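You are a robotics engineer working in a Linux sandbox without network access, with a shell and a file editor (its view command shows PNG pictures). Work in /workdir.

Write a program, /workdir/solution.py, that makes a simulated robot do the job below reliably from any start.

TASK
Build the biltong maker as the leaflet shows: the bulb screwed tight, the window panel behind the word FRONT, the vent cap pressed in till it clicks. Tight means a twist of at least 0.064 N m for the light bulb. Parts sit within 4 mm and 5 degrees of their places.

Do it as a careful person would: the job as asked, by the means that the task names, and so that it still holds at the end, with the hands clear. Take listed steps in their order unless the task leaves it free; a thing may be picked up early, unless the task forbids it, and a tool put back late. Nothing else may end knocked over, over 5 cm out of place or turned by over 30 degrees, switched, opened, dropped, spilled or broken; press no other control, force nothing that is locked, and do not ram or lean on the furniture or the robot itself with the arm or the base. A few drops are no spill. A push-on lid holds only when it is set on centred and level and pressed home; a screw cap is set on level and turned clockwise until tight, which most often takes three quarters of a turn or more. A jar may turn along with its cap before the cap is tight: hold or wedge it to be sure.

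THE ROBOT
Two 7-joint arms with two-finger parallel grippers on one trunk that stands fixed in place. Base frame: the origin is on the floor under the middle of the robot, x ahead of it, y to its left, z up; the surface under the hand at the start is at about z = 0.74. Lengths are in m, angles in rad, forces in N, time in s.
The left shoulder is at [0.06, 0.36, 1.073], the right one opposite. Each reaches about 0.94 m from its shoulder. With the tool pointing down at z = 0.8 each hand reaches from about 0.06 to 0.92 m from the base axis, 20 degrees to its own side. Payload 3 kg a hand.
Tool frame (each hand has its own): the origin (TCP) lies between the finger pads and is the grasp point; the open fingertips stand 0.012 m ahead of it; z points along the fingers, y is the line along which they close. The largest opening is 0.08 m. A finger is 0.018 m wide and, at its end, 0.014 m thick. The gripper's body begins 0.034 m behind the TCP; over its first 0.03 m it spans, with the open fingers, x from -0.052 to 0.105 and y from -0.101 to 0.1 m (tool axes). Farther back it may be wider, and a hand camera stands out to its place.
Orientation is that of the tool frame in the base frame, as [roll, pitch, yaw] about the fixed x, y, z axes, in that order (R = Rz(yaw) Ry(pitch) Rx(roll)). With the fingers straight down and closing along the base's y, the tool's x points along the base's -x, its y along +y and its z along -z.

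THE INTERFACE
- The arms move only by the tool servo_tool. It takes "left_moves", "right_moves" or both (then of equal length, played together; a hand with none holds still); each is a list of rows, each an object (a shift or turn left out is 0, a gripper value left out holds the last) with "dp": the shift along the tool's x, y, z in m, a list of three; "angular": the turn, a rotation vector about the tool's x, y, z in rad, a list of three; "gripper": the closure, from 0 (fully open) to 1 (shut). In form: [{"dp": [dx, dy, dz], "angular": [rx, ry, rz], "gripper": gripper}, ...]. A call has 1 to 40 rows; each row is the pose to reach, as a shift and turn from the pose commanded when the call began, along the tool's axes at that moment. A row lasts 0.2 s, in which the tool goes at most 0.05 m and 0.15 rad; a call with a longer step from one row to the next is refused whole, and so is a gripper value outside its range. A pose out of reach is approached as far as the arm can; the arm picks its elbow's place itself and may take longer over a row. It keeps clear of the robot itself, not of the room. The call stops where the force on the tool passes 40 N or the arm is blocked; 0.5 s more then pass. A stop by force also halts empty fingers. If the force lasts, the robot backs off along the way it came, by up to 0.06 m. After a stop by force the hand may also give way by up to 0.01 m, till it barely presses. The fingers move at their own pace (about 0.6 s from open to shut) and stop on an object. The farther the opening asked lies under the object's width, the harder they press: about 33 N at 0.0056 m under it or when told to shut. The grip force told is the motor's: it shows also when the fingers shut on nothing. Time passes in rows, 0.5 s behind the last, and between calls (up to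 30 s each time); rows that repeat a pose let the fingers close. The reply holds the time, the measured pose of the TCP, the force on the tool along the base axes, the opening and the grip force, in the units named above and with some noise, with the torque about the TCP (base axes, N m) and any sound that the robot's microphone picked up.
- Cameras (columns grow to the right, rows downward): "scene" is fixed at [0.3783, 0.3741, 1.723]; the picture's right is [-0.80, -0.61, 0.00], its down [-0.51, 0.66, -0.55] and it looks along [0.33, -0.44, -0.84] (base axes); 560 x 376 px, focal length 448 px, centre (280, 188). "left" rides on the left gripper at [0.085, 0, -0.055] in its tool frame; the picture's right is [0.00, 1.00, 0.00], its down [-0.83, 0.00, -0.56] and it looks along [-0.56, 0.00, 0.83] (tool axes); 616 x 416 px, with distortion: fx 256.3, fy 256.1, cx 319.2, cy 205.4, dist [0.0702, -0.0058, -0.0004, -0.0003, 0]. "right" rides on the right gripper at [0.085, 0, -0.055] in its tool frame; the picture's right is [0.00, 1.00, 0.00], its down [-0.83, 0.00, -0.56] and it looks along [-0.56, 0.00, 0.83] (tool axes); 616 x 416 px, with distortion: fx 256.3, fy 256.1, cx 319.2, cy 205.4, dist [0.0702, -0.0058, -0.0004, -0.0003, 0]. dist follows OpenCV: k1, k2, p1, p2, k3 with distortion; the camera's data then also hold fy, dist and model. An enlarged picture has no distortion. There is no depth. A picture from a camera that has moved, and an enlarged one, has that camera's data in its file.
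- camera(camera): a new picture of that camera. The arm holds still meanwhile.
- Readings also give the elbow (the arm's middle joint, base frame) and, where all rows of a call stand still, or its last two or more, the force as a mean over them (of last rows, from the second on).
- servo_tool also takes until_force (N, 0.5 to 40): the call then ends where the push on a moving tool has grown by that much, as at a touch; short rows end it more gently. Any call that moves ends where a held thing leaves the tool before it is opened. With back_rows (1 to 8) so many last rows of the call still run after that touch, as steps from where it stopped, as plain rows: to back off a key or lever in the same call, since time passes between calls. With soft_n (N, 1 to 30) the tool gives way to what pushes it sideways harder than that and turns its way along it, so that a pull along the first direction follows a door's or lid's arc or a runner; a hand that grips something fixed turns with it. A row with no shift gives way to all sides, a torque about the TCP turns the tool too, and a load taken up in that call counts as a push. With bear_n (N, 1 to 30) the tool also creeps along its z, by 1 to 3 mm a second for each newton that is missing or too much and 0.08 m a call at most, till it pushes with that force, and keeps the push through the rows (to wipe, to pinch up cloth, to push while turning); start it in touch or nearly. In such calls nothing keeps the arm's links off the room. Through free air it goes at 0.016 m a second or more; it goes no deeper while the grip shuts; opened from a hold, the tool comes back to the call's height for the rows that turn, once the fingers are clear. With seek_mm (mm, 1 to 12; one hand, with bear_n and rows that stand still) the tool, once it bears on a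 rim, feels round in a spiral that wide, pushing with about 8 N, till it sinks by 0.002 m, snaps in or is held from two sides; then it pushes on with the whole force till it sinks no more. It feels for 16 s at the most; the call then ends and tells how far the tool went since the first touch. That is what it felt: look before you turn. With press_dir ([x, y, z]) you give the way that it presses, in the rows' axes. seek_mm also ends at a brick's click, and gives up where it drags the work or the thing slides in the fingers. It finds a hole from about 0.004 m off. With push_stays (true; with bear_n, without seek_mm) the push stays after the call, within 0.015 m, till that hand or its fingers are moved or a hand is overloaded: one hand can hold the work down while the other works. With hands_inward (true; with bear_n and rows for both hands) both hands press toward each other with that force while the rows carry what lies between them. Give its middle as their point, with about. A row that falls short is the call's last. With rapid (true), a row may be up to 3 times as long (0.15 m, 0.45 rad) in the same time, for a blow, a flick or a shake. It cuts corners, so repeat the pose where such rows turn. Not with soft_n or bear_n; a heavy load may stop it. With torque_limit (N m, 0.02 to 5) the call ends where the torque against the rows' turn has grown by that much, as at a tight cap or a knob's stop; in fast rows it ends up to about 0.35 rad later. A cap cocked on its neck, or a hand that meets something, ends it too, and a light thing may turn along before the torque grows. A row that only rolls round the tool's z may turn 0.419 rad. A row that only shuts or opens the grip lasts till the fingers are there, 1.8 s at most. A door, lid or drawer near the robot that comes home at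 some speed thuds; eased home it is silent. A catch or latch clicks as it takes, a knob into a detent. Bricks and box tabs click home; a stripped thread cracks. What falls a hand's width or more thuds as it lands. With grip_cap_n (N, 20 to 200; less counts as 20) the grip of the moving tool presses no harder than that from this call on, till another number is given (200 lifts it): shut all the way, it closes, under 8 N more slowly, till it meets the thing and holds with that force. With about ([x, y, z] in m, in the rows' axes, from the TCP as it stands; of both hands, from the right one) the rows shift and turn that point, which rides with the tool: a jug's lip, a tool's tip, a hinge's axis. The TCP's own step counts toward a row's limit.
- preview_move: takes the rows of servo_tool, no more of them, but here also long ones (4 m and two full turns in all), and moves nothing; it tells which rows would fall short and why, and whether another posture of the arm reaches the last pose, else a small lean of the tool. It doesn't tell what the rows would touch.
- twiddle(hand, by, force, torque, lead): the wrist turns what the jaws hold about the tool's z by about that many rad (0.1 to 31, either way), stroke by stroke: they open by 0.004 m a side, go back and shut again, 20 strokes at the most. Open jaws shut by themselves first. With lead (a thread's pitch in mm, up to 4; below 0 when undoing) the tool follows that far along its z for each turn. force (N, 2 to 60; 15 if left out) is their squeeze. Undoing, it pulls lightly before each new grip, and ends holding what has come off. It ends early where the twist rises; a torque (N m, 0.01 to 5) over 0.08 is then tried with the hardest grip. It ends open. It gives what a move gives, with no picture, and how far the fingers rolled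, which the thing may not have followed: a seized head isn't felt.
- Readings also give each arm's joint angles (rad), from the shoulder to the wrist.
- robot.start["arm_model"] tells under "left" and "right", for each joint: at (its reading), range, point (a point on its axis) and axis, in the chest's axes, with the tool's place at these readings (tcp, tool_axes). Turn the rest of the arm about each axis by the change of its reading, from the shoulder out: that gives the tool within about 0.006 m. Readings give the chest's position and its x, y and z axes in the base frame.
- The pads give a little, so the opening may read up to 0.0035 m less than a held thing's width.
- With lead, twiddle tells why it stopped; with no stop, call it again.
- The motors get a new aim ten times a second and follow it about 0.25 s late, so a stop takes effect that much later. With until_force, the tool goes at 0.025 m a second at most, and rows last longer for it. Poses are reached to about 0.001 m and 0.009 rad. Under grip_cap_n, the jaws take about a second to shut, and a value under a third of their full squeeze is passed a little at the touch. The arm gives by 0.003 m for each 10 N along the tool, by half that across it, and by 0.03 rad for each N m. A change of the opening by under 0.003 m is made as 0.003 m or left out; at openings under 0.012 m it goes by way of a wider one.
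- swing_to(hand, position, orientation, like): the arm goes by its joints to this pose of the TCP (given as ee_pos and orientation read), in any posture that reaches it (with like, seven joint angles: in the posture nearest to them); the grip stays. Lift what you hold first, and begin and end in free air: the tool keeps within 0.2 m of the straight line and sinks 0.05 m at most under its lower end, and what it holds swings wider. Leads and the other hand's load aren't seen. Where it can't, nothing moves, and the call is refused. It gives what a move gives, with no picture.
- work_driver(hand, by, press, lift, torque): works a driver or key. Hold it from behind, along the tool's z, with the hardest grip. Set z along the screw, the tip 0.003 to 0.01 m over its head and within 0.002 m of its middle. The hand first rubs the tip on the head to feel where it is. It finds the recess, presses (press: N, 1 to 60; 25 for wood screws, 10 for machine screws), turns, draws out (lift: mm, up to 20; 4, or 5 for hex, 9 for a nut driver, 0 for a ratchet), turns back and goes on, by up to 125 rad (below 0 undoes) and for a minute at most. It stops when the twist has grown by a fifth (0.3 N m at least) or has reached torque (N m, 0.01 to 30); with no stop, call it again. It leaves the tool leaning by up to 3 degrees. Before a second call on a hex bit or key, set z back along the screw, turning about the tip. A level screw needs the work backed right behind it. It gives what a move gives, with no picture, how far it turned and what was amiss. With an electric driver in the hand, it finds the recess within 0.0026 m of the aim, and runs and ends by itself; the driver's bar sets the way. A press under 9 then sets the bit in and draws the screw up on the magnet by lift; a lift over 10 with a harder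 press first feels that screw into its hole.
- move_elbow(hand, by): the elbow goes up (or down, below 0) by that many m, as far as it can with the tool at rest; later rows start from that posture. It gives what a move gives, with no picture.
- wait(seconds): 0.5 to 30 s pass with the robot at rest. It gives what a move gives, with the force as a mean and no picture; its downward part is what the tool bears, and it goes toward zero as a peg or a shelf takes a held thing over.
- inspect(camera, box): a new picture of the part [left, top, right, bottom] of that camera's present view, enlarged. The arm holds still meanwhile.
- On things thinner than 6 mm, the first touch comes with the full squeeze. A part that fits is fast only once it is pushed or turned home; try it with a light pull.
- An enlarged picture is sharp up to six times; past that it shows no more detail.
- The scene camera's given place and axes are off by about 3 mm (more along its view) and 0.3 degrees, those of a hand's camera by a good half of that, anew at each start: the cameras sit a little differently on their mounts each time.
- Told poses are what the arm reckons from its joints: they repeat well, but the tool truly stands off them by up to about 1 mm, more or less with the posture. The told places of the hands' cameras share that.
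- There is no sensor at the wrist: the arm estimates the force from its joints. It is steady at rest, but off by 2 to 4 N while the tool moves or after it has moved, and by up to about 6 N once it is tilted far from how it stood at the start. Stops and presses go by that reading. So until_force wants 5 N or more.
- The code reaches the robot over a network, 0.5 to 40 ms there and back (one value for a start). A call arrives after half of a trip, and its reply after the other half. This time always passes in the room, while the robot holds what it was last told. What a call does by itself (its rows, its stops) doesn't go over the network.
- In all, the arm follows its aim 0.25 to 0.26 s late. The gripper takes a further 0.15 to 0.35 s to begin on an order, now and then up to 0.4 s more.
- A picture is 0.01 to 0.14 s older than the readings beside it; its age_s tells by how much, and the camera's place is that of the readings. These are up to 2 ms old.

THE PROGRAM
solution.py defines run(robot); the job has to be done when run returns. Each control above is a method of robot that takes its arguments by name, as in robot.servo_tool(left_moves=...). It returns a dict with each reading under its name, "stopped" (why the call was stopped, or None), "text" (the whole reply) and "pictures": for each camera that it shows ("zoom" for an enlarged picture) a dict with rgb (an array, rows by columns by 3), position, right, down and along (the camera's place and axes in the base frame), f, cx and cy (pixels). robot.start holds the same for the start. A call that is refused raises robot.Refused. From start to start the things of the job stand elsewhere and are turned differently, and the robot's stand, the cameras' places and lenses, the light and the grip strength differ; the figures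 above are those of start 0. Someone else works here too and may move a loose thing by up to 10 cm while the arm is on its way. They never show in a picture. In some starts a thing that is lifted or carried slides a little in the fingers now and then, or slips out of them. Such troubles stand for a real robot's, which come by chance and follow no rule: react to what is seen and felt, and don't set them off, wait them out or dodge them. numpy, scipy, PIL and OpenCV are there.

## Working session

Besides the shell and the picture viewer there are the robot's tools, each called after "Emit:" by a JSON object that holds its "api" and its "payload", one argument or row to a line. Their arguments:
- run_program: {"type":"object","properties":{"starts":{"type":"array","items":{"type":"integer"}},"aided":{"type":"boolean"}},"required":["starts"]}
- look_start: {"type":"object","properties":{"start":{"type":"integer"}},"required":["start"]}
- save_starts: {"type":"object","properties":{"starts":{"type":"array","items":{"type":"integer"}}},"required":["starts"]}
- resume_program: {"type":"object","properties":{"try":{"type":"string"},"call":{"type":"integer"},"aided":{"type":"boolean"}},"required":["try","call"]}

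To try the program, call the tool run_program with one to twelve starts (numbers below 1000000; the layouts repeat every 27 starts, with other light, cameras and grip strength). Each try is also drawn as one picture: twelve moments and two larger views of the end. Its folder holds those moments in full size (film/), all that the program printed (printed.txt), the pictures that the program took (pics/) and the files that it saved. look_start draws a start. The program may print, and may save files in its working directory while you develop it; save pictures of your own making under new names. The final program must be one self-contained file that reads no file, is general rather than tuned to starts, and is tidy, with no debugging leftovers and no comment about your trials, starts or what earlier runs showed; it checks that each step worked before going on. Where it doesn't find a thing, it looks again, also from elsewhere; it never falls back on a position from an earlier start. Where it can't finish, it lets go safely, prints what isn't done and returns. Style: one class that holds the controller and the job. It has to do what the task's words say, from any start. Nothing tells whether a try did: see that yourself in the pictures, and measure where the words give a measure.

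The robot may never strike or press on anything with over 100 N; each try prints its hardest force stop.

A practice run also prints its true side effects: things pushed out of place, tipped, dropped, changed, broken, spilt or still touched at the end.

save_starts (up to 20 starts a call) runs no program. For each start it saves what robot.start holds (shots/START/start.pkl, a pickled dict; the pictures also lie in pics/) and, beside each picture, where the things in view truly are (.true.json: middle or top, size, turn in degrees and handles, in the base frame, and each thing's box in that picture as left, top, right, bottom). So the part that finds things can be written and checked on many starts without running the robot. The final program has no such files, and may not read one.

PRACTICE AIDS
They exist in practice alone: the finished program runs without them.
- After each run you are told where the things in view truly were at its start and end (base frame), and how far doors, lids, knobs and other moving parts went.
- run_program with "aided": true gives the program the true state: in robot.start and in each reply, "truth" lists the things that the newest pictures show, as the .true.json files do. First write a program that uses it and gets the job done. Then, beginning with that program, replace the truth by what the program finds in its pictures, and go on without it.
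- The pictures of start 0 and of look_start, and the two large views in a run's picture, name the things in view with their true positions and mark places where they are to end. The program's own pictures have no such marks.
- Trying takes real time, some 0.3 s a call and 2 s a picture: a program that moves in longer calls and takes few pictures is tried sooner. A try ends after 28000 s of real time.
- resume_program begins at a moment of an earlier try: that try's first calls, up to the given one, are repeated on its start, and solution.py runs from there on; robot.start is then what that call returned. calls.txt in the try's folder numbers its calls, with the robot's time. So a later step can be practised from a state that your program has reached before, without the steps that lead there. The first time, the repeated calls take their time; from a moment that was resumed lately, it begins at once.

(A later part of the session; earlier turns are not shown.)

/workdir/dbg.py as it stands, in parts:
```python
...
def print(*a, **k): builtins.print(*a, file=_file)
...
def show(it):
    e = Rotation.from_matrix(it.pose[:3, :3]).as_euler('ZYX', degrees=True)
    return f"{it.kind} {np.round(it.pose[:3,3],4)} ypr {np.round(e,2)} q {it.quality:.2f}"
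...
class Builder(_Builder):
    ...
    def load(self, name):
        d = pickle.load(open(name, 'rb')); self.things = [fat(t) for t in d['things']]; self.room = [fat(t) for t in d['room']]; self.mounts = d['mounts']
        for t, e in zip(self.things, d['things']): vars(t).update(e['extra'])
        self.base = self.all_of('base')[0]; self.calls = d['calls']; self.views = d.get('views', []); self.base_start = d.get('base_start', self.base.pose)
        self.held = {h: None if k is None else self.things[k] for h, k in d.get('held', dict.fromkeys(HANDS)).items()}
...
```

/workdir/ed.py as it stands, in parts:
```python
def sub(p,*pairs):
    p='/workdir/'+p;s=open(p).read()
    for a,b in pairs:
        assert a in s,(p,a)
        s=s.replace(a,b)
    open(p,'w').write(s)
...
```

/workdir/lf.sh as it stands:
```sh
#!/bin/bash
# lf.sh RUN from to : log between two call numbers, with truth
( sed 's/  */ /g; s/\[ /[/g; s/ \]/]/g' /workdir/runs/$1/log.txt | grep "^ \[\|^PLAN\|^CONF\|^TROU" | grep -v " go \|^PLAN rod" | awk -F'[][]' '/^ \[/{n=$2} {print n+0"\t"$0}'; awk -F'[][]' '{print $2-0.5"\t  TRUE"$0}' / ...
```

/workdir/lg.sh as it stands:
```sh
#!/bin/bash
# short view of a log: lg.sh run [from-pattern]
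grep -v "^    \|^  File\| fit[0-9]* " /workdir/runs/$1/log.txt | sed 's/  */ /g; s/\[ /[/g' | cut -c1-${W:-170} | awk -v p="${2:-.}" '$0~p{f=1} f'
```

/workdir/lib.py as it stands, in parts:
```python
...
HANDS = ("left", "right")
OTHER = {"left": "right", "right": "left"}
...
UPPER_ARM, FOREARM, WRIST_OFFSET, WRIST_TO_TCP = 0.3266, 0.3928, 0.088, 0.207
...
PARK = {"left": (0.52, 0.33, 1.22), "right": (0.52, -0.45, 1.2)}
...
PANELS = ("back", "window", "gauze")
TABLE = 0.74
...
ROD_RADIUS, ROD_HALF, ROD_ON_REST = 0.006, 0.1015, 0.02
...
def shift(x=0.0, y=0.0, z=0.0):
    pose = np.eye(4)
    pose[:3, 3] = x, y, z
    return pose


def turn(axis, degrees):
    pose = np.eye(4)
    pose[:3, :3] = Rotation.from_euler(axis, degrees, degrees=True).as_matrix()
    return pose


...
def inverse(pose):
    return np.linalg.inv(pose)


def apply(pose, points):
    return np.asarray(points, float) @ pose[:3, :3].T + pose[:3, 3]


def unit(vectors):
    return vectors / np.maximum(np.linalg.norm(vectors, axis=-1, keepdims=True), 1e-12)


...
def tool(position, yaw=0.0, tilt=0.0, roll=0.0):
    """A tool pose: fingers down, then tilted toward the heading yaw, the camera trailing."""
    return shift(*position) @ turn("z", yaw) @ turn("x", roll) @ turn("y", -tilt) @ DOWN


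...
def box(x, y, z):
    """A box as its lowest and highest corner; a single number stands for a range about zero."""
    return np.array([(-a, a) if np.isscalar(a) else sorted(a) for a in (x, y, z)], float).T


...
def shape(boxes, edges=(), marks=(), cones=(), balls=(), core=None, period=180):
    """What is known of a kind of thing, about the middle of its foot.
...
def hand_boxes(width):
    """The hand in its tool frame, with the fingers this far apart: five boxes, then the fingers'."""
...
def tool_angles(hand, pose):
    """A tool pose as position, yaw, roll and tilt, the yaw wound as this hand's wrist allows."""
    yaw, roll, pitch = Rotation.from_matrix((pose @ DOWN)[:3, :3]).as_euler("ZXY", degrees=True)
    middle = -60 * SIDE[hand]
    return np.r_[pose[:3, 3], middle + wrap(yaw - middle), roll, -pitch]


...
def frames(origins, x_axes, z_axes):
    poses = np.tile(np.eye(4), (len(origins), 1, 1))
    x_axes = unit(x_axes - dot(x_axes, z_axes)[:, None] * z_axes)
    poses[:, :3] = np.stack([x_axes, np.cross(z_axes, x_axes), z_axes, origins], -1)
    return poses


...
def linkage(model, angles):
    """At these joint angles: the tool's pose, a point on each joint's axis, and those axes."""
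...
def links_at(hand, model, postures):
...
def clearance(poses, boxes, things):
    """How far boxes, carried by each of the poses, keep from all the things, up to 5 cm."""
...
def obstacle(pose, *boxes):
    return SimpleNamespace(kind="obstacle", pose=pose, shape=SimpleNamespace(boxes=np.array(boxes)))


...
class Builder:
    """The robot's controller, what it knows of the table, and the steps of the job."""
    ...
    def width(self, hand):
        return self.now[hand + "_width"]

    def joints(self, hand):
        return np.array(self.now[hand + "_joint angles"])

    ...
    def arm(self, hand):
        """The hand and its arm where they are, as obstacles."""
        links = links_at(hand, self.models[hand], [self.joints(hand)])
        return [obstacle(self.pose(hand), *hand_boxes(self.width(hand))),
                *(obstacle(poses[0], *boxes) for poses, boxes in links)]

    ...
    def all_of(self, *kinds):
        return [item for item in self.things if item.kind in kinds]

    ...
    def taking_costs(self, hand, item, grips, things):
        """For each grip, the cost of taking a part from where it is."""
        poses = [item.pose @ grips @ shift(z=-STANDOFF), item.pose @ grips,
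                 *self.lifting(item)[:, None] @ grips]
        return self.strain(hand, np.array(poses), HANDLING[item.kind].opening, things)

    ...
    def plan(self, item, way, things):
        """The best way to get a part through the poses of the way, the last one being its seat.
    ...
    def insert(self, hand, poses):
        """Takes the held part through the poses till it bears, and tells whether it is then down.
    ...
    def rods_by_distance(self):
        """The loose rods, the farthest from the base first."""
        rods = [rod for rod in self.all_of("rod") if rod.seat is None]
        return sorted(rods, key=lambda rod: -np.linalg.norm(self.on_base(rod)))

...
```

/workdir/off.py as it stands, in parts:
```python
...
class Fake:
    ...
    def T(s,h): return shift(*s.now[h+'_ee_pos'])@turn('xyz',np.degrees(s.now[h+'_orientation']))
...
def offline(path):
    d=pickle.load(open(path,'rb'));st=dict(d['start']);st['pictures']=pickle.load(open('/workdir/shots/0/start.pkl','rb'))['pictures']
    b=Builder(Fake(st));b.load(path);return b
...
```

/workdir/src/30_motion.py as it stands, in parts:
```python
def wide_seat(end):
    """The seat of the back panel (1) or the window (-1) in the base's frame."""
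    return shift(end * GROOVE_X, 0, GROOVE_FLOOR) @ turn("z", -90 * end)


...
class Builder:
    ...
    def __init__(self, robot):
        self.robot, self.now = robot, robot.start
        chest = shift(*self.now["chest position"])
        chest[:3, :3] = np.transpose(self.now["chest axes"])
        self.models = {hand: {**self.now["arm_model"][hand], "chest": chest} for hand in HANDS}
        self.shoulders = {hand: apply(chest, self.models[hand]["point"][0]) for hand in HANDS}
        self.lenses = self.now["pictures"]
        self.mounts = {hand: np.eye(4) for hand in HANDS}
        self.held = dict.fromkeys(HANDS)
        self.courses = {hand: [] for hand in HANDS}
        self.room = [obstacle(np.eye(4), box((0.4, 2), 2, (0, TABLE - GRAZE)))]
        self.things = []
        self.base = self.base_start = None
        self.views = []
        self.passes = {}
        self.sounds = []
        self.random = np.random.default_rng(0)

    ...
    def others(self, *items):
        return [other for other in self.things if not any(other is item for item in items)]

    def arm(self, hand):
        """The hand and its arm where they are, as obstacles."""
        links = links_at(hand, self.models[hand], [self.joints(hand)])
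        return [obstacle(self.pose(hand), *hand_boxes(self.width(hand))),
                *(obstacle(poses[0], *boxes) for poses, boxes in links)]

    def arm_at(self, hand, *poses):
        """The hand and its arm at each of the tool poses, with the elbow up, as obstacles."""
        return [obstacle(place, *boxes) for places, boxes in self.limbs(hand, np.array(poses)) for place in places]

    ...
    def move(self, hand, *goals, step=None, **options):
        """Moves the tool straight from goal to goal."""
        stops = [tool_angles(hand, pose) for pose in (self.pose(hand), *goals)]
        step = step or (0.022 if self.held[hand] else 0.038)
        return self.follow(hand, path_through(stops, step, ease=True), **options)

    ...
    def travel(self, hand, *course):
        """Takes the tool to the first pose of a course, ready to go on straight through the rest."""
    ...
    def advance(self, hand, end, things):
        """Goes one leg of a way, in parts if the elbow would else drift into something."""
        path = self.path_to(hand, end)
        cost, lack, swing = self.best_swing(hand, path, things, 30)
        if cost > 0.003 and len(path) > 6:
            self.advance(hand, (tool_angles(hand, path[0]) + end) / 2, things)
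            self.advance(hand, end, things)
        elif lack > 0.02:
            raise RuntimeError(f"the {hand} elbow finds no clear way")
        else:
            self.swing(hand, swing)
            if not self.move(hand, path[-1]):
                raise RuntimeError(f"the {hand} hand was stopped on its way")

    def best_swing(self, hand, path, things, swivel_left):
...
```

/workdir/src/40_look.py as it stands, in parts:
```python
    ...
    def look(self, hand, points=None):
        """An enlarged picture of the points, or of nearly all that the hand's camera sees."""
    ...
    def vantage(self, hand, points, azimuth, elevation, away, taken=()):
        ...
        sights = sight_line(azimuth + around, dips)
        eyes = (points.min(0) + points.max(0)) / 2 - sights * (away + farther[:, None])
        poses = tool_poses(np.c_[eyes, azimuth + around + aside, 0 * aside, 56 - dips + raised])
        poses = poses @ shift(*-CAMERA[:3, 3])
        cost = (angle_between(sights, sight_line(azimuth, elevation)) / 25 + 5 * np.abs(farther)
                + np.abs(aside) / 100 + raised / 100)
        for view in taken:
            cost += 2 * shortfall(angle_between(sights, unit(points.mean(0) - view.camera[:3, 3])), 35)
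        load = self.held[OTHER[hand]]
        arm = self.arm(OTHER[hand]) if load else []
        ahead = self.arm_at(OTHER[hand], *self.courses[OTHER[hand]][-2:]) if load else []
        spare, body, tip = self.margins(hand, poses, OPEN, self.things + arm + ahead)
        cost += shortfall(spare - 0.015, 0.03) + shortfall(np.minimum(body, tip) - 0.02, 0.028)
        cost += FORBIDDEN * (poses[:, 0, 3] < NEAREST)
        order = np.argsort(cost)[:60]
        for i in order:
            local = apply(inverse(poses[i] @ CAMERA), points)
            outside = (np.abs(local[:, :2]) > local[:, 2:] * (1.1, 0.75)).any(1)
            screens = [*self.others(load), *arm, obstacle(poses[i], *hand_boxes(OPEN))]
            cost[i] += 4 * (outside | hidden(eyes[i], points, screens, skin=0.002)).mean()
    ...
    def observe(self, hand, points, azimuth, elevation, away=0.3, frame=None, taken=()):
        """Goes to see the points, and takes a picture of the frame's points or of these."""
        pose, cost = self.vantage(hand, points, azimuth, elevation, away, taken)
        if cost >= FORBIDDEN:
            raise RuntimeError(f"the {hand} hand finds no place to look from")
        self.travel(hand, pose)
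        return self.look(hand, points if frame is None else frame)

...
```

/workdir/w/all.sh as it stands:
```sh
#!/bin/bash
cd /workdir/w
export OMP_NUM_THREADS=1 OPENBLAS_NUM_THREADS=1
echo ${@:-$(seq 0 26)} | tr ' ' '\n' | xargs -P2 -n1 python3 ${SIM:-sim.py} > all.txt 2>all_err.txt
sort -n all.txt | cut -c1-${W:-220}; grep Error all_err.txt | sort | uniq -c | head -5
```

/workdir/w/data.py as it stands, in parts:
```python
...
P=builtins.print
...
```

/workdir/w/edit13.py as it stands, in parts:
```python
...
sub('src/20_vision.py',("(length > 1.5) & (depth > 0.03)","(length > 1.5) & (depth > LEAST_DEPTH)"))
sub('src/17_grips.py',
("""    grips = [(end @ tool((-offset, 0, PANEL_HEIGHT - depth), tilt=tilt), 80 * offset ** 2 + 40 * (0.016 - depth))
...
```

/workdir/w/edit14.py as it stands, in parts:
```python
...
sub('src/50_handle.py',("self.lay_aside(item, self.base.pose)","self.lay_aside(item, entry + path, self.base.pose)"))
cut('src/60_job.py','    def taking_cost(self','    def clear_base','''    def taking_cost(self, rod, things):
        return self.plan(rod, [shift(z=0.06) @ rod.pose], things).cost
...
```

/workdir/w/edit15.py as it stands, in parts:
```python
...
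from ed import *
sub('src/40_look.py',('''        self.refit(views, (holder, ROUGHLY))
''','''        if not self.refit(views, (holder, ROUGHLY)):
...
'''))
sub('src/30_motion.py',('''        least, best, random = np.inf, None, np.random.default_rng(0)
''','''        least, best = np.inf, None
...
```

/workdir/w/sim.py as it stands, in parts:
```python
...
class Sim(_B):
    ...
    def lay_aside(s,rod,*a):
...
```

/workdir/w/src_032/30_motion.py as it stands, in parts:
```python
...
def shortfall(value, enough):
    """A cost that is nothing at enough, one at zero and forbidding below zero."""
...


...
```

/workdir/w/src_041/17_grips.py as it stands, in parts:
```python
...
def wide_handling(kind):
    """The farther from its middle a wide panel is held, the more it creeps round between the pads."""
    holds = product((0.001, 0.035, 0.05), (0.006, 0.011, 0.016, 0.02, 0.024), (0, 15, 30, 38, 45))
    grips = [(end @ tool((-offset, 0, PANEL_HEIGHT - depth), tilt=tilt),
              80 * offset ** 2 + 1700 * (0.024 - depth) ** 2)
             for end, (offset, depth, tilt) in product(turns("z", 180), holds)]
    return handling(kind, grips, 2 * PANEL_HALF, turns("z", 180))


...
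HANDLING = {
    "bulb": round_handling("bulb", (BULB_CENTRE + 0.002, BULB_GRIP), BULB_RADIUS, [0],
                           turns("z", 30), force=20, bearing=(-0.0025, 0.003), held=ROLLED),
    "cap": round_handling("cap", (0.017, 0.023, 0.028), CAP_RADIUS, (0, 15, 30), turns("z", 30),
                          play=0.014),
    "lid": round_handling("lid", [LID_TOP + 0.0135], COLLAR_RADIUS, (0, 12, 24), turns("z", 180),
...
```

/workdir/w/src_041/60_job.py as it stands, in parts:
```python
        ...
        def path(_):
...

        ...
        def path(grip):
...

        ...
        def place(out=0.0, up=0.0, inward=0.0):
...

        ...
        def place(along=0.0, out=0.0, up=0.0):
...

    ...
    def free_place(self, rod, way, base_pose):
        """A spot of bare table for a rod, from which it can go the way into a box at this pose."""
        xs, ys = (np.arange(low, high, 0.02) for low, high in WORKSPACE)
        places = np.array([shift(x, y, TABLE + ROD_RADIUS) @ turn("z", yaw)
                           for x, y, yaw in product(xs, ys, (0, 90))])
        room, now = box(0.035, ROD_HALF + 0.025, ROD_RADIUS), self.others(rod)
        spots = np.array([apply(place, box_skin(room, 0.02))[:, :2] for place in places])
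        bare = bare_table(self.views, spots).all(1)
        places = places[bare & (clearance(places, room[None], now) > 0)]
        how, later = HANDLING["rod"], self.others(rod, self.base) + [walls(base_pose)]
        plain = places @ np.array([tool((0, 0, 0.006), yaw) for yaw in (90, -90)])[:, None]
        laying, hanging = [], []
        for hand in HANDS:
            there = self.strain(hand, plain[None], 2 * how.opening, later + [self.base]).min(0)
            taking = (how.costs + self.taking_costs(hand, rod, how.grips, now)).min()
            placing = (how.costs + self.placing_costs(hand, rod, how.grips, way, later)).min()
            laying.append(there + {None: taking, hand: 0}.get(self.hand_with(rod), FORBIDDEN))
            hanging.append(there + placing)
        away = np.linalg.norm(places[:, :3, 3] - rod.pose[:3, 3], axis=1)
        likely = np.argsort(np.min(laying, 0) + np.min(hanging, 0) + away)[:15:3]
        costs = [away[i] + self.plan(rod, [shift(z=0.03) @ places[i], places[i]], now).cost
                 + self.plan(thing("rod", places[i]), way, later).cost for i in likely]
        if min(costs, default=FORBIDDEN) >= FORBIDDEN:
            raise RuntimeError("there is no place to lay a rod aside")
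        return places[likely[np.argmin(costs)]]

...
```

```bash
cd /workdir; W=170 ./lf.sh 042_start110 150 216; grep -n "go \|LOST\|STOP" runs/042_start110/log.txt | tail -22 | cut -c1-250
```

```text
 [150] fit19 back [0.7662 -0.1235 0.7943] ypr [-90.32 -0.32 0.17] q 0.66
 [150] fit19 base [0.6936 -0.1214 0.7399] ypr [-0.08 0. 0.] q 0.69
 [150] SIGHT back ok q 0.66 slid [-0.1 0.2 -0.5]mm [0.17 -0.06 0.26]deg
 [156] servo_tool left: STOP=row 15 (left hand):  F=[-0.3, 1.9, 1.2] w=0.009 []
 [156] insert -> True [-0.3 -1.2 -0.6]mm [-0.08 -0.1 -0.04]deg
  TRUE[160] back panel [0.762, -0.121, 0.87] yaw -90.0 tilt 0
 [161] fit20 back [0.7621 -0.1216 0.7511] ypr [-90.23 0.01 0.12] q 0.53
 [161] fit20 base [0.6935 -0.1215 0.7399] ypr [-0.18 0. 0.] q 0.60
CONFIRM back True [-0.1 0.8 -0.8]mm [0.12 0.01 -0.05]deg q 0.53
PLAN window cost 0.03 left [-1, 0, 215, 0, 0, 0] spin 180 cpu 1.1
 [163] fit21 window [0.6939 0.1698 0.7475] ypr [-15.66 0.03 0.94] q 0.46
 [166] servo_tool left: STOP=row 6 (left hand):  w F=[-1.1, 2.5, 5.0] w=0.0211 []
TROUBLE [168] the fingers didn't get round the window
 [179] servo_tool right: STOP=None F=[0.4, 0.9, 2.4] w=0.0207 ['right hand out of reach, approached as far as the arm can: row 10 (row 10: the arm would meet the other ar
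TROUBLE [179] the right hand was stopped on its way
 [190] servo_tool right: STOP=None F=[-0.9, 0.7, 0.5] w=0.0207 ['right hand out of reach, approached as far as the arm can: row 10 (row 10: the arm would meet the other a
TROUBLE [190] the right hand was stopped on its way
 [203] servo_tool right: STOP=None F=[0.5, -0.5, 1.2] w=0.0207 ['right hand out of reach, approached as far as the arm can: row 10 (row 10: the arm would meet the other a
TROUBLE [203] the right hand was stopped on its way
 [214] servo_tool right: STOP=None F=[-0.5, 0.0, 0.8] w=0.0207 ['right hand out of reach, approached as far as the arm can: row 10 (row 10: the arm would meet the other a
TROUBLE [214] the right hand was stopped on its way
178:  [181] t=510 go left [ 0.6   0.27  1.23  0.    0.   -8.  ] elbow y 0.34 sw 0 cpu 0.0
179:  [183] t=511 go right [ 0.6  -0.4   1.23  0.    0.   -8.  ] elbow y -0.36 sw -1 cpu 0.0
180:  [185] t=514 go right [ 0.62 -0.1   1.23  0.    0.   -8.  ] elbow y -0.27 sw -6 cpu 0.0
181:  [187] t=517 go left [  0.67   0.18   1.12 -15.     0.   -19.  ] elbow y 0.30 sw -1 cpu 0.0
182:  [189] t=520 go left [ 0.52  0.33  1.22  0.    0.   -0.  ] elbow y 0.37 sw -1 cpu 0.0
183:   [190] servo_tool right: STOP=None F=[-0.9, 0.7, 0.5] w=0.0207 ['right hand out of reach, approached as far as the arm can: row 10 (row 10: the arm would meet the other arm; short by 0.011 m and 0.017 rad)']
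204:  [191] t=529 go right [ 0.52 -0.45  1.2   0.    0.   -0.  ] elbow y -0.45 sw 16 cpu 0.1
205:  [192] t=530 go left [ 0.6   0.27  1.23  0.    0.   -8.  ] elbow y 0.34 sw 0 cpu 0.0
206:  [194] t=532 go right [ 0.6  -0.4   1.23  0.    0.   -8.  ] elbow y -0.35 sw -3 cpu 0.0
207:  [196] t=536 go right [ 0.62 -0.1   1.23  0.    0.   -8.  ] elbow y -0.25 sw -13 cpu 0.0
208:  [198] t=538 go left [  0.67   0.18   1.12 -15.     0.   -19.  ] elbow y 0.30 sw -1 cpu 0.0
209:  [200] t=542 go left [ 0.52  0.33  1.22  0.    0.   -0.  ] elbow y 0.37 sw -1 cpu 0.1
210:   [203] servo_tool right: STOP=None F=[0.5, -0.5, 1.2] w=0.0207 ['right hand out of reach, approached as far as the arm can: row 10 (row 10: the arm would meet the other arm; short by 0.008 m and 0.017 rad)']
231:  [204] t=553 go right [ 0.52 -0.45  1.2   0.    0.   -0.  ] elbow y -0.41 sw 8 cpu 0.1
232:  [205] t=554 go left [ 0.6   0.27  1.23  0.    0.   -8.  ] elbow y 0.34 sw 0 cpu 0.0
233:  [207] t=556 go right [ 0.6  -0.4   1.23  0.    0.   -8.  ] elbow y -0.36 sw -1 cpu 0.0
234:  [209] t=559 go right [ 0.62 -0.1   1.23  0.    0.   -8.  ] elbow y -0.27 sw -5 cpu 0.1
235:  [211] t=562 go left [  0.67   0.18   1.12 -15.     0.   -19.  ] elbow y 0.30 sw -2 cpu 0.0
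236:  [213] t=565 go left [ 0.52  0.33  1.22  0.    0.   -0.  ] elbow y 0.37 sw -1 cpu 0.1
237:   [214] servo_tool right: STOP=None F=[-0.5, 0.0, 0.8] w=0.0207 ['right hand out of reach, approached as far as the arm can: row 10 (row 10: the arm would meet the other arm; short by 0.011 m and 0.017 rad)']
259:  [215] t=570 go left [ 0.52  0.33  1.22  0.    0.   -0.  ] elbow y 0.37 sw -1 cpu 0.0
260:  [216] t=575 go right [ 0.52 -0.45  1.2   0.    0.   -0.  ] elbow y -0.45 sw 15 cpu 0.1
```

```bash
cd /workdir; W=170 ./lf.sh 042_start108 190 225; grep -n "\[20[0-9]\]" runs/042_start108/log.txt | grep "go \|LOST\|STOP" | cut -c1-250; grep -A22 "TROUBLE \[206" runs/042_start108/log.txt | grep "File" | cut -c1-80
```

```text
 [190] fit29 gauze [0.5369 -0.0007 0.8516] ypr [-110.41 -0.3 -0.39] q 0.58
 [191] GRIP gauze w 0.0199 f 22.2
  TRUE[200] gauze panel [0.688, -0.278, 0.912] yaw 0.0 tilt 5
 [206] servo_tool left: STOP=None F=[-2.4, 4.4, -2.6] w=0.052 ['left hand out of reach, approached as far as the arm can: row 10 (row 10: the arm would meet the other arm
TROUBLE [206] the left hand was stopped on its way
 [207] servo_tool left: STOP=None F=[-0.9, 4.4, -2.7] w=0.052 ['left hand out of reach, approached as far as the arm can: row 1 (row 1: the arm would meet the other arm; 
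TROUBLE [207] the left hand was stopped on its way
 [208] servo_tool left: STOP=None F=[-0.3, 3.5, -2.5] w=0.052 ['left hand out of reach, approached as far as the arm can: row 1 (row 1: the arm would meet the other arm; 
TROUBLE [208] the left hand was stopped on its way
150:   [206] servo_tool left: STOP=None F=[-2.4, 4.4, -2.6] w=0.052 ['left hand out of reach, approached as far as the arm can: row 10 (row 10: the arm would meet the other arm; short by 0.022 m and 0.035 rad)']
181:   [207] servo_tool left: STOP=None F=[-0.9, 4.4, -2.7] w=0.052 ['left hand out of reach, approached as far as the arm can: row 1 (row 1: the arm would meet the other arm; short by 0.006 m and 0.035 rad)']
199:   [208] servo_tool left: STOP=None F=[-0.3, 3.5, -2.5] w=0.052 ['left hand out of reach, approached as far as the arm can: row 1 (row 1: the arm would meet the other arm; short by 0.008 m and 0.017 rad)']
  File "solution.py", line 1942, in stand_gauze
  File "solution.py", line 1791, in install
  File "solution.py", line 2241, in sight
  File "solution.py", line 1752, in sight
  File "solution.py", line 1357, in observe
  File "solution.py", line 1228, in travel
```

```bash
cd /workdir; grep -n "window" runs/042_start110/truth.txt; grep "window" runs/042_start110/log.txt | grep -v "File\|self\." | cut -c1-170; grep -n "\[16[0-9]\]\|\[17[0-9]\]" runs/042_start110/log.txt | grep " go \|STOP" | cut -c1-200
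```

```text
2:[4] window panel [0.695, 0.176, 0.866] yaw -16.0 tilt 2
17:[46] window panel [0.693, 0.17, 0.866] yaw -16.0 tilt 1
PLAN window cost 0.03 left [-1, 0, 215, 0, 0, 0] spin 180 cpu 1.1
  [163] fit21 window [0.6939 0.1698 0.7475] ypr [-15.66   0.03   0.94] q 0.46 moved [ 0.7 -1.2  0. ]mm [ 2.7  -0.    0.11]deg
TROUBLE [168] the fingers didn't get round the window
FAILED window
failed: ['window'] calls 216 t 575
132:  [162] t=474 go left [  0.7    0.18   1.03 -15.77  -1.76  -0.03] elbow y 0.28 sw 7 cpu 0.1
134:   [166] servo_tool left: STOP=stopped in row 6 (left hand): the force on the tool changed by as much as w F=[-1.1, 2.5, 5.0] w=0.0211 []
151:  [169] t=485 go left [ 0.6   0.27  1.23  0.    0.   -8.  ] elbow y 0.34 sw 1 cpu 0.1
152:  [171] t=489 go right [ 0.6  -0.4   1.23  0.    0.   -8.  ] elbow y -0.36 sw -1 cpu 0.1
153:  [173] t=492 go right [ 0.62 -0.1   1.23  0.    0.   -8.  ] elbow y -0.29 sw -0 cpu 0.1
154:  [175] t=495 go left [  0.67   0.18   1.12 -15.     0.   -19.  ] elbow y 0.27 sw 11 cpu 0.0
155:  [178] t=500 go left [ 0.52  0.33  1.22  0.    0.   -0.  ] elbow y 0.37 sw -2 cpu 0.1
156:   [179] servo_tool right: STOP=None F=[0.4, 0.9, 2.4] w=0.0207 ['right hand out of reach, approached as far as the arm can: row 10 (row 10: the arm would meet the other arm; short by 0.012 m and 
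```

View /workdir/runs/042_start110/fits/021.jpg

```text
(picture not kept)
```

```bash
cd /workdir; ./lg.sh 042_start110 | sed -n '12,40p' | cut -c1-150; sed -n '1,24p' runs/042_start110/truth.txt | cut -c1-90
```

```text
 [25] t=43 go left [0.54 0.22 1.15 -5.87 0. 5. ] elbow y 0.36 sw -1 cpu 0.0
==== s0 call 26 t=43
==== survey
PLAN rod cost 0.00 left [0, 0, -1, -90, 0, 0] spin 0 cpu 1.4
PLAN rod cost 0.24 left [-1, 0, 3, -90, 10, 0] spin 0 cpu 1.6
PLAN rod cost 0.00 left [0, 0, -1, -90, 0, 0] spin 0 cpu 1.6
==== s1 call 26 t=43
==== clear
PLAN rod cost 0.18 right [0, 0, -1, 90, -10, 0] spin 0 cpu 1.3
==== s2 call 26 t=43
==== room0
PLAN rod cost 101.89 right [-3, 30, 6, 90, -25, 0] spin 0 cpu 1.4
PLAN rod cost 0.38 left [0, 0, 6, -90, 0, 0] spin 0 cpu 3.0
PLAN rod cost 0.38 right [0, 0, 6, 90, 0, 0] spin 0 cpu 1.4
PLAN rod cost 0.38 right [0, 0, 6, 90, 0, 0] spin 0 cpu 2.7
PLAN rod cost 0.38 right [0, 0, 6, 90, 0, 0] spin 0 cpu 1.5
PLAN rod cost 0.37 right [0, 0, 6, 90, 0, 0] spin 180 cpu 2.5
PLAN rod cost 0.37 right [0, 0, 6, -90, 0, 0] spin 180 cpu 1.6
PLAN rod cost 0.37 right [0, 0, 6, 90, 0, 0] spin 180 cpu 2.5
PLAN rod cost 0.37 right [0, 0, 6, -90, 0, 0] spin 180 cpu 1.5
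PLAN rod cost 0.37 right [0, 0, 6, 90, 0, 0] spin 180 cpu 2.2
PLAN rod cost 0.37 right [0, 0, 6, -90, 0, 0] spin 180 cpu 1.3
PLAN rod cost 0.38 left [0, 0, 6, -90, 0, 0] spin 0 cpu 2.8
 [28] t=77 go left [0.54 -0.11 0.84 -86.27 0. -0. ] elbow y 0.20 sw -6 cpu 0.1
 [34] GRIP rod w 0.0109 f 36.5
 [39] t=104 go left [0.52 0.24 0.78 -90. 0. -0. ] elbow y 0.31 sw 1 cpu 4.4
 [42] insert -> True [-0.3 -0. -3. ]mm [-0.17 0.32 0.01]deg
==== s3 call 44 t=112
==== room1
[4] back panel [0.723, 0.276, 0.866] yaw -16.0 tilt 2
[4] window panel [0.695, 0.176, 0.866] yaw -16.0 tilt 2
[4] gauze panel [0.711, 0.231, 0.865] yaw -16.0 tilt 2
[4] gauze panel [0.682, 0.131, 0.865] yaw -16.0 tilt 2
[4] drip pan [0.533, -0.436, 0.749] yaw -95.0 tilt 0
[4] hanging rod [0.506, -0.107, 0.76] yaw -86.0 tilt 7
[4] hanging rod [0.541, -0.104, 0.76] yaw -86.0 tilt 7
[4] hanging rod [0.576, -0.102, 0.76] yaw -86.0 tilt 7
[4] vented lid [0.718, -0.45, 0.758] yaw -100.0 tilt 0
[4] light bulb [0.492, 0.042, 0.78] yaw -106.0 tilt 0
[4] vent cap [0.552, -0.275, 0.752] yaw -112.0 tilt 0
[10] grooved base [0.695, -0.12, 0.804] yaw -90.0 tilt 0
[10] rod rest [0.54, -0.104, 0.75] yaw -86.0 tilt 0
[10] bulb stand [0.492, 0.042, 0.752] yaw -106.0 tilt 0
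[10] leaflet [1.02, -0.272, 0.873] yaw -89.0 tilt 0
[10] panel holder [0.701, 0.198, 0.758] yaw -106.0 tilt 0
[46] window panel [0.693, 0.17, 0.866] yaw -16.0 tilt 1
[46] hanging rod [0.52, 0.24, 0.746] yaw -90.0 tilt 9
[71] hanging rod [0.485, 0.242, 0.746] yaw -90.0 tilt 63
[82] light bulb [0.695, -0.12, 0.847] yaw -106.0 tilt 0
[92] light bulb [0.694, -0.12, 0.824] yaw -106.0 tilt 0
[103] light bulb [0.695, -0.12, 0.815] yaw -105.0 tilt 0
[119] drip pan [0.693, -0.12, 0.902] yaw 90.0 tilt 0
[129] drip pan [0.695, -0.119, 0.867] yaw 90.0 tilt 0
```

```bash
cd /workdir/w; export OMP_NUM_THREADS=1; cat > d2.py <<'E'
from data import *
def seg(a,b,c,d):
    s=np.linspace(0,1,60)[:,None];A=a+s*(b-a);B=c+s*(d-c);D=np.linalg.norm(A[:,None]-B,axis=-1);i=np.unravel_index(D.argmin(),D.shape);return D.min(),i[0]/59,i[1]/59
def chain(b,h):
    pose,pts,ax=linkage(b.models[h],b.joints(h));k=apply(pose,(0,0,-WRIST_TO_TCP))
    return dict(upper=(pts[1],pts[3]),fore=(pts[3],pts[5]),wrist=(pts[5],k),hand=(k,apply(pose,(0,0,-0.07))),palm=(apply(pose,(0,-0.1,-0.07)),apply(pose,(0,0.1,-0.07))),fing=(apply(pose,(0,0,-0.07)),pose[:3,3]),cam=(apply(pose,(0.03,0,-0.08)),apply(pose,(0.1,0,-0.065))))
for f in sys.argv[1:]:
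    b=offline('/workdir/runs/'+f+'.pkl');P(f,*[np.round(tool_angles(h,b.pose(h)),2) for h in HANDS])
    L,R=b.arm('left'),b.arm('right');names=['hand','wrist','arm']
    P('  mine',sorted((round(clearance(l.pose[None],l.shape.boxes,[r])[0],3),names[i],names[j]) for i,l in enumerate(L) for j,r in enumerate(R))[:2])
    cl,cr=chain(b,'left'),chain(b,'right')
    P('  axes',[(round(d[0],3),n,round(d[1],1),m,round(d[2],1)) for d,n,m in sorted((seg(*cl[n],*cr[m]),n,m) for n in cl for m in cr)[:4]])
E
python3 d2.py 042_start110/fail{2,3,4} 042_start108/fail{1,2,3} | sed 's/np.float64//g'; grep -l "would meet" ../runs/*/log.txt | cut -d/ -f3 | tr '\n' ' '
```

```text
042_start110/fail2 [ 0.52  0.33  1.22 -0.21  0.09 -0.17] [  0.54   0.17   1.07 -13.08   0.09  13.69]
  mine [((-0.009), 'hand', 'wrist'), ((0.006), 'hand', 'hand')]
  axes [((0.057), 'palm', (0.0), 'hand', (0.0)), ((0.057), 'palm', (0.0), 'wrist', (1.0)), ((0.1), 'fing', (1.0), 'palm', (1.0)), ((0.144), 'palm', (0.0), 'fore', (1.0))]
042_start110/fail3 [0.52 0.33 1.22 0.03 0.02 0.11] [  0.54   0.17   1.07 -12.89  -0.31  13.81]
  mine [((-0.01), 'hand', 'wrist'), ((0.004), 'hand', 'hand')]
  axes [((0.057), 'palm', (0.0), 'hand', (0.0)), ((0.057), 'palm', (0.0), 'wrist', (1.0)), ((0.1), 'fing', (1.0), 'palm', (1.0)), ((0.144), 'palm', (0.0), 'fore', (1.0))]
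042_start110/fail4 [ 0.52  0.33  1.22 -0.26 -0.09 -0.23] [  0.54   0.18   1.07 -13.15  -0.2   13.98]
  mine [((-0.01), 'hand', 'wrist'), ((0.002), 'hand', 'hand')]
  axes [((0.055), 'palm', (0.0), 'hand', (0.0)), ((0.055), 'palm', (0.0), 'wrist', (1.0)), ((0.098), 'fing', (1.0), 'palm', (1.0)), ((0.142), 'palm', (0.0), 'fore', (1.0))]
042_start108/fail1 [  0.4   -0.3    1.01 -16.99  15.39  65.14] [  0.74  -0.29   1.01 179.72  -4.86   7.94]
  mine [((0.041), 'arm', 'arm'), ((0.045), 'wrist', 'arm')]
  axes [((0.126), 'hand', (0.0), 'upper', (0.4)), ((0.126), 'wrist', (1.0), 'upper', (0.4)), ((0.178), 'fore', (1.0), 'upper', (0.6)), ((0.215), 'palm', (0.1), 'upper', (0.4))]
042_start108/fail2 [  0.4   -0.3    1.01 -17.14  15.49  65.06] [  0.74  -0.29   1.01 179.72  -4.86   7.94]
  mine [((0.042), 'arm', 'arm'), ((0.045), 'wrist', 'arm')]
  axes [((0.126), 'hand', (0.0), 'upper', (0.4)), ((0.126), 'wrist', (1.0), 'upper', (0.4)), ((0.177), 'fore', (1.0), 'upper', (0.6)), ((0.215), 'palm', (0.1), 'upper', (0.4))]
042_start108/fail3 [  0.4   -0.3    1.01 -17.14  15.49  65.06] [  0.74  -0.29   1.01 179.72  -4.86   7.94]
  mine [((0.041), 'arm', 'arm'), ((0.045), 'wrist', 'arm')]
  axes [((0.125), 'hand', (0.0), 'upper', (0.4)), ((0.125), 'wrist', (1.0), 'upper', (0.4)), ((0.177), 'fore', (1.0), 'upper', (0.6)), ((0.213), 'palm', (0.1), 'upper', (0.4))]
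042_start108 042_start110 
```

```bash
cd /workdir/w; sed -n '70,120p' sim.py; sed -n '26,46p' ../runs/042_start110/calls.txt | tr '\n' ';'; ls ../runs/042_start110/film
```

```text
        return r
    def vantage(s,*a,**k):
        r=super().vantage(*a,**k);s.say('vantage cost',round(r[1],2));return r
    def lay_aside(s,rod,*a):
        super().lay_aside(rod,*a);s.notes.append(f"{s.step}>{np.round(rod.pose[:2,3],2)}")
    def plan(s,*a,**k):
        p=super().plan(*a,**k);g=lambda G:np.round(np.r_[G[:3,3]*1e3,tool_angles('right',G)[3:]]).astype(int).tolist();s.say('PLAN',a[0].kind,round(p.cost,2),p.giver,g(p.first),p.hand,g(p.grip));return p
    def release(s,hand,*a):
        item=s.held[hand]
        if item and item.seats: item.pose=shift(z=(s.base.pose@item.seats[0])[2,3]-item.pose[2,3])@item.pose;P=item.pose
        super().release(hand,*a)
        if item and item.seats: item.pose=P
    def seated(s,item,anchors):
        item.seat=s.seat_of(item);assert item.seat is not None,item.kind
        item.pose=s.base.pose@item.seat;return True
off.print=lambda *a,**k:None
def sim(s,log=(),stop=99):
    t=time.process_time();b=world(s,Sim);res='ok'
    b.rise()
    for k,f,part in all_steps(b,1):
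        if k>stop: break
        b.step=NAMES[k];b.log=k in log
        try:
            try: f(*([part] if part else []))
            except RuntimeError as e:
                b.notes.append(f"{b.step}: {e}");f(*([part] if part else []))
        except RuntimeError as e: res=f'FAIL {k} {NAMES[k]} {e}';break
    else:
        b.step='park'
        try:
            for h in HANDS: b.park(h)
        except RuntimeError as e: res=f'FAIL park {e}'
    tight={k:f'{g*1e3:.0f} {h}' for k,(g,h,c) in b.worst.items() if g<0.002}
    builtins.print(f'{s:2d}',np.round(b.base.pose[:2,3],3),res,'calls',b.calls,'swings',b.swings,f't {b.now["t"]:.0f} cpu {time.process_time()-t:.0f}',tight,b.notes[:5],flush=True)
    return b
if __name__=='__main__':
    a=sys.argv[1:]
    if '-' in a: sim(int(a[0]),list(map(int,a[2:])))
    else:
        for s in map(int,a): sim(s)
26 42.8 s inspect;27 76.2 s servo_tool;28 77.3 s servo_tool;29 77.3 s inspect;30 78.9 s servo_tool;31 80.9 s servo_tool;32 83.4 s servo_tool;33 83.4 s inspect;34 84.8 s servo_tool;35 87.5 s servo_tool;36 94.3 s servo_tool;37 99.1 s servo_tool;38 101.6 s servo_tool;39 103.9 s servo_tool;40 105.0 s servo_tool;41 106.6 s servo_tool;42 108.7 s servo_tool;43 109.8 s servo_tool;44 111.9 s servo_tool;45 139.5 s servo_tool;46 139.5 s inspect;00_0s.png
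01_22s.png
02_43s.png
03_94s.png
04_139s.png
05_170s.png
06_203s.png
07_239s.png
08_362s.png
09_431s.png
10_508s.png
11_575s.png
```

```bash
cd /workdir/w; export OMP_NUM_THREADS=1; cat > d3.py <<'E'
import sim
from sim import *
d=pickle.load(open('/workdir/runs/042_start110/s2.pkl','rb'));st=dict(d['start']);st['pictures']=pickle.load(open('/workdir/shots/0/start.pkl','rb'))['pictures']
class S(Sim):
    def watch(s,h,Q):
        win=s.all_of('window');L=links_at(h,s.models[h],Q);T=np.array([linkage(s.models[h],q)[0] for q in Q]);T=T@inverse(T[0])@s.pose(h)
        hb=hand_boxes(s.width(h))
        g=[clearance(T,hb[k:k+1],win).min() for k in range(5)]+[clearance(p,b,win).min() for p,b in L]
        if s.held[h]: g.append(clearance(T@inverse(s.held[h].pivot),s.held[h].shape.boxes,win).min())
        builtins.print(s.calls,h,len(Q),np.round(tool_angles(h,T[-1]),2),np.round(np.array(g)*1e3).astype(int))
b=S(Fake(st));Builder.load(b,'/workdir/runs/042_start110/s2.pkl');b.step='x'
rod=b.rods_by_distance()[1];place=shift(0.52,0.24,TABLE+ROD_RADIUS)@turn('z',0);b.free_place=lambda *a:place
b.lay_aside(rod,None,None)
E
python3 d3.py 2>&1 | tail -22 | cut -c1-150
```

```text
27 left 15 [  0.54  -0.11   0.85 -86.26  -0.     0.  ] [50 50 50 50 50 50 50]
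28 left 4 [  0.54  -0.11   0.84 -86.27  -0.    -0.  ] [50 50 50 50 50 50 50]
30 left 3 [  0.54  -0.11   0.84 -86.27   0.    -0.  ] [50 50 50 50 50 50 50]
31 left 6 [  0.54  -0.11   0.8  -86.27   0.    -0.  ] [50 50 50 50 50 50 50]
32 left 10 [  0.54  -0.11   0.77 -86.27   0.    -0.  ] [50 50 50 50 50 50 50]
34 left 4 [  0.54  -0.11   0.77 -86.27   0.    -0.  ] [50 50 50 50 50 50 50]
35 left 12 [  0.54  -0.11   0.82 -86.27   0.    -0.  ] [50 50 50 50 50 50 50 50]
36 left 10 [  0.44  -0.09   0.91 -83.27  -4.36 -12.49] [50 50 50 50 50 50 50 50]
37 left 20 [  0.4    0.27   0.91 -93.06  -8.     8.14] [50 50 50 50 50 50 50 50]
38 left 11 [  0.52   0.24   0.78 -90.01   0.    -0.  ] [12 50 50 50 26 21 50 50]
39 left 4 [  0.52   0.24   0.78 -90.    -0.    -0.  ] [12 50 50 50 26 21 50 50]
40 left 6 [  0.52   0.24   0.76 -90.    -0.     0.  ] [12 50 50 50 26 21 50 50]
41 left 9 [  0.52   0.24   0.75 -90.    -0.     0.  ] [13 50 50 50 26 20 50 50]
42 left 3 [  0.52   0.24   0.75 -90.    -0.    -0.  ] [13 50 50 50 26 20 50]
43 left 9 [  0.52   0.24   0.81 -90.    -0.     0.  ] [11 50 50 50 26 20 50]
```

```bash
cd /workdir; cp -r src w/src_042; cat > w/edit16.py <<'E'
import sys; sys.path.insert(0,'/workdir')
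from ed import *
sub('src/30_motion.py',('''        links = links_at(hand, self.models[hand], [self.joints(hand)])
        return [obstacle(self.pose(hand), *hand_boxes(self.width(hand))),
                *(obstacle(poses[0], *boxes) for poses, boxes in links)]
''','''        _, points, axes = linkage(self.models[hand], self.joints(hand))
        upper = frames(points[[1]], axes[[3]], unit(points[[3]] - points[1]))
        links = [(self.pose(hand)[None], hand_boxes(self.width(hand))),
                 *links_at(hand, self.models[hand], [self.joints(hand)]),
                 (upper, [box(0.07, 0.07, (-0.07, UPPER_ARM))])]
        return [obstacle(poses[0], *boxes) for poses, boxes in links]
'''),('''            if not self.move(hand, path[-1]):
''','''            if not self.move(hand, path[-1]):
                self.move(hand, path[0])
'''),('''        self.passes = {}
''','''        self.passes = {}
        self.dead_ends = []
'''))
sub('src/40_look.py',('''        load = self.held[OTHER[hand]]
        arm = self.arm(OTHER[hand]) if load else []
        ahead = self.arm_at(OTHER[hand], *self.courses[OTHER[hand]][-2:]) if load else []
''','''        for end in self.dead_ends:
            cost += 2 * shortfall(np.linalg.norm((poses - end)[:, :3, 3], axis=1), 0.15)
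        other, load = OTHER[hand], self.held[OTHER[hand]]
        arm = self.arm(other) if load else []
        ahead = self.arm_at(other, *(self.courses[other][-2:] if load else [tool(PARK[other])]))
'''),('''        self.travel(hand, pose)
        return self.look(hand, points if''','''        self.dead_ends.append(pose)
        self.travel(hand, pose)
        self.dead_ends.pop()
        return self.look(hand, points if'''))
sub('src/60_job.py',('''        likely = np.argsort(np.min(laying, 0) + np.min(hanging, 0) + away)[:15:3]
        costs = [away[i] + self''','''        elbow_room = clearance(places, box(0.11, 0.11, (0.06, 0.3))[None], later + [self.base])
        bother = away + shortfall(np.maximum(elbow_room + 0.05, 0), 0.08)
        likely = np.argsort(np.min(laying, 0) + np.min(hanging, 0) + bother)[:15:3]
        costs = [bother[i] + self'''))
sub('src/17_grips.py',('''    holds = product((0.001, 0.035, 0.05), (0.006, 0.011, 0.016, 0.02, 0.024), (0, 15, 30, 38, 45))
''','''    holds = [*product((0.001, 0.035, 0.05), (0.006, 0.011, 0.016, 0.02, 0.024), (0, 15, 30, 38, 45)),
             *product([0.068], (0.016, 0.024), (0, 30, 45))]
'''))
E
python3 w/edit16.py && ./build.sh e10.py; cd w; export OMP_NUM_THREADS=1; cat > d4.py <<'E'
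from data import *
b=offline('/workdir/runs/042_start110/fail1.pkl');w=b.all_of('window')[0]
for p in b.all_of(*PANELS): P(show(p))
seat=wide_seat(-1);place=lambda o=0,u=0:b.base.pose@seat@shift(0,o,u)
p=b.plan(w,[place(0.025,0.145),place(0.004,0.042),place()],b.others(w))
how=HANDLING['window'];c=b.taking_costs('left',w,how.grips,b.others(w))
for i in np.argsort(c+how.costs)[:12]: P(np.round(np.r_[how.grips[i][:3,3]*1e3,tool_angles('right',how.grips[i])[3:]]),round(c[i],2),round(how.costs[i],2))
E
python3 d4.py; python3 d2.py 042_start108/fail1 2>&1 | tail -1 | cut -c1-100
```

```text
gauze [0.6797 0.1214 0.7478] ypr [-15.78   0.03  -1.82] q 0.60
window [0.6939 0.1698 0.7475] ypr [-15.66   0.03   0.94] q 0.46
gauze [0.7085 0.2216 0.7476] ypr [-15.73   0.    -1.75] q 0.55
back [ 0.7621 -0.1216  0.7511] ypr [-90.23   0.01   0.12] q 0.53
PLAN window cost 0.99 left [-68, 0, 219, 0, 0, 30] spin 180 cpu 8.5
[-68.   0. 219.   0.   0.  30.] 0.32 0.68
[-68.   0. 219. 180.   0. -30.] 0.32 0.7
[  1.  -0. 224. 180.   0.  -0.] 101.21 0.29
[  1.  -0. 224. 180.   0.  15.] 101.21 0.29
[ -1.   0. 224.   0.   0.  -0.] 101.21 0.29
[ -1.   0. 224.   0.   0.  15.] 101.21 0.29
[  1.  -0. 224.   0.   0.  -0.] 101.21 0.31
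[  1.  -0. 224.   0.   0. -15.] 101.21 0.31
[ -1.   0. 224. 180.   0.  -0.] 101.21 0.31
[ -1.   0. 224. 180.   0. -15.] 101.21 0.31
[ 35.  -0. 224. 180.   0.  -0.] 101.16 0.39
[ 35.  -0. 224. 180.   0.  15.] 101.16 0.39
IndexError: list index out of range
```

```bash
cd /workdir; cp w/all.txt w/all_prev.txt; (W=200 w/all.sh > w/all_out.txt 2>&1); cat w/all_out.txt
```

```text
Still running in the background as job /tmp/bash_jobs.1000/30b8d352c792 (pid 13709).
```

```bash
cd /workdir; cat w/all_out.txt | sed 's/calls //; s/swings /sw/'
```

```text
 0 [ 0.695 -0.12 ] ok 354 sw18 t 689 cpu 75 {} ['room2>[0.52 0.24]']
 1 [0.745 0.03 ] ok 324 sw18 t 625 cpu 69 {} ['room2>[ 0.64 -0.46]']
 2 [ 0.695 -0.12 ] ok 362 sw16 t 694 cpu 89 {} ['room1>[ 0.58 -0.62]', 'room2>[ 0.58 -0.66]']
 3 [ 0.695 -0.12 ] ok 342 sw15 t 654 cpu 73 {} ['room2>[ 0.62 -0.6 ]']
 4 [ 0.719 -0.07 ] ok 351 sw9 t 680 cpu 72 {} ['room2>[ 0.58 -0.52]']
 5 [ 0.695 -0.12 ] ok 350 sw14 t 667 cpu 81 {} ['room0>[ 0.58 -0.58]', 'room2>[ 0.58 -0.62]']
 6 [0.769 0.06 ] ok 363 sw22 t 693 cpu 80 {} ['room1>[ 0.58 -0.2 ]', 'room2>[0.58 0.46]']
 7 [ 0.775 -0.104] ok 402 sw19 t 748 cpu 89 {} ['room0>[0.58 0.14]', 'room1>[ 0.82 -0.36]', 'room2>[ 0.68 -0.62]']
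 8 [ 0.695 -0.02 ] ok 317 sw8 t 606 cpu 63 {} ['room2>[0.5  0.32]']
 9 [ 0.781 -0.108] ok 383 sw16 t 721 cpu 82 {} ['room1>[ 0.58 -0.54]', 'room2>[ 0.72 -0.62]']
10 [ 0.769 -0.138] ok 417 sw36 t 754 cpu 98 {} ['room1>[ 0.68 -0.58]', 'room2>[ 0.68 -0.62]']
11 [0.765 0.056] ok 359 sw23 t 696 cpu 74 {} ['room1>[0.58 0.46]', 'room2>[ 0.72 -0.42]']
12 [ 0.745 -0.02 ] ok 341 sw25 t 658 cpu 66 {} ['room2>[ 0.62 -0.5 ]']
13 [ 0.745 -0.07 ] ok 344 sw12 t 662 cpu 67 {} ['room2>[ 0.62 -0.54]']
14 [ 0.719 -0.02 ] ok 345 sw14 t 649 cpu 63 {} ['room2>[0.52 0.34]']
15 [ 0.767 -0.148] ok 400 sw25 t 755 cpu 93 {} ['room1>[ 0.68 -0.58]', 'room2>[ 0.68 -0.62]']
16 [ 0.745 -0.02 ] ok 341 sw21 t 650 cpu 75 {} ['room2>[ 0.74 -0.5 ]']
17 [0.695 0.03 ] ok 328 sw14 t 646 cpu 85 {} ['room2>[0.48 0.48]', 'lack r2 1', 'lack r2 1']
18 [ 0.745 -0.07 ] ok 339 sw4 t 663 cpu 68 {} ['room2>[ 0.62 -0.56]']
19 [ 0.695 -0.02 ] ok 320 sw14 t 605 cpu 59 {} ['room2>[ 0.62 -0.28]']
20 [ 0.695 -0.02 ] ok 322 sw13 t 623 cpu 67 {} ['room2>[0.5  0.38]']
21 [ 0.745 -0.02 ] ok 364 sw38 t 690 cpu 73 {} ['room2>[ 0.62 -0.54]']
22 [0.695 0.03 ] ok 336 sw21 t 671 cpu 85 {} ['room2>[0.5  0.24]', 'lack r2 1', 'lack r2 4']
23 [ 0.745 -0.02 ] ok 352 sw18 t 669 cpu 71 {} ['room2>[0.62 0.48]']
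24 [ 0.695 -0.12 ] ok 345 sw24 t 647 cpu 78 {} ['room2>[0.48 0.24]']
25 [ 0.745 -0.02 ] ok 317 sw10 t 606 cpu 74 {} ['room2>[ 0.62 -0.5 ]']
26 [ 0.745 -0.12 ] ok 360 sw14 t 683 cpu 76 {} ['room2>[0.54 0.16]']
```

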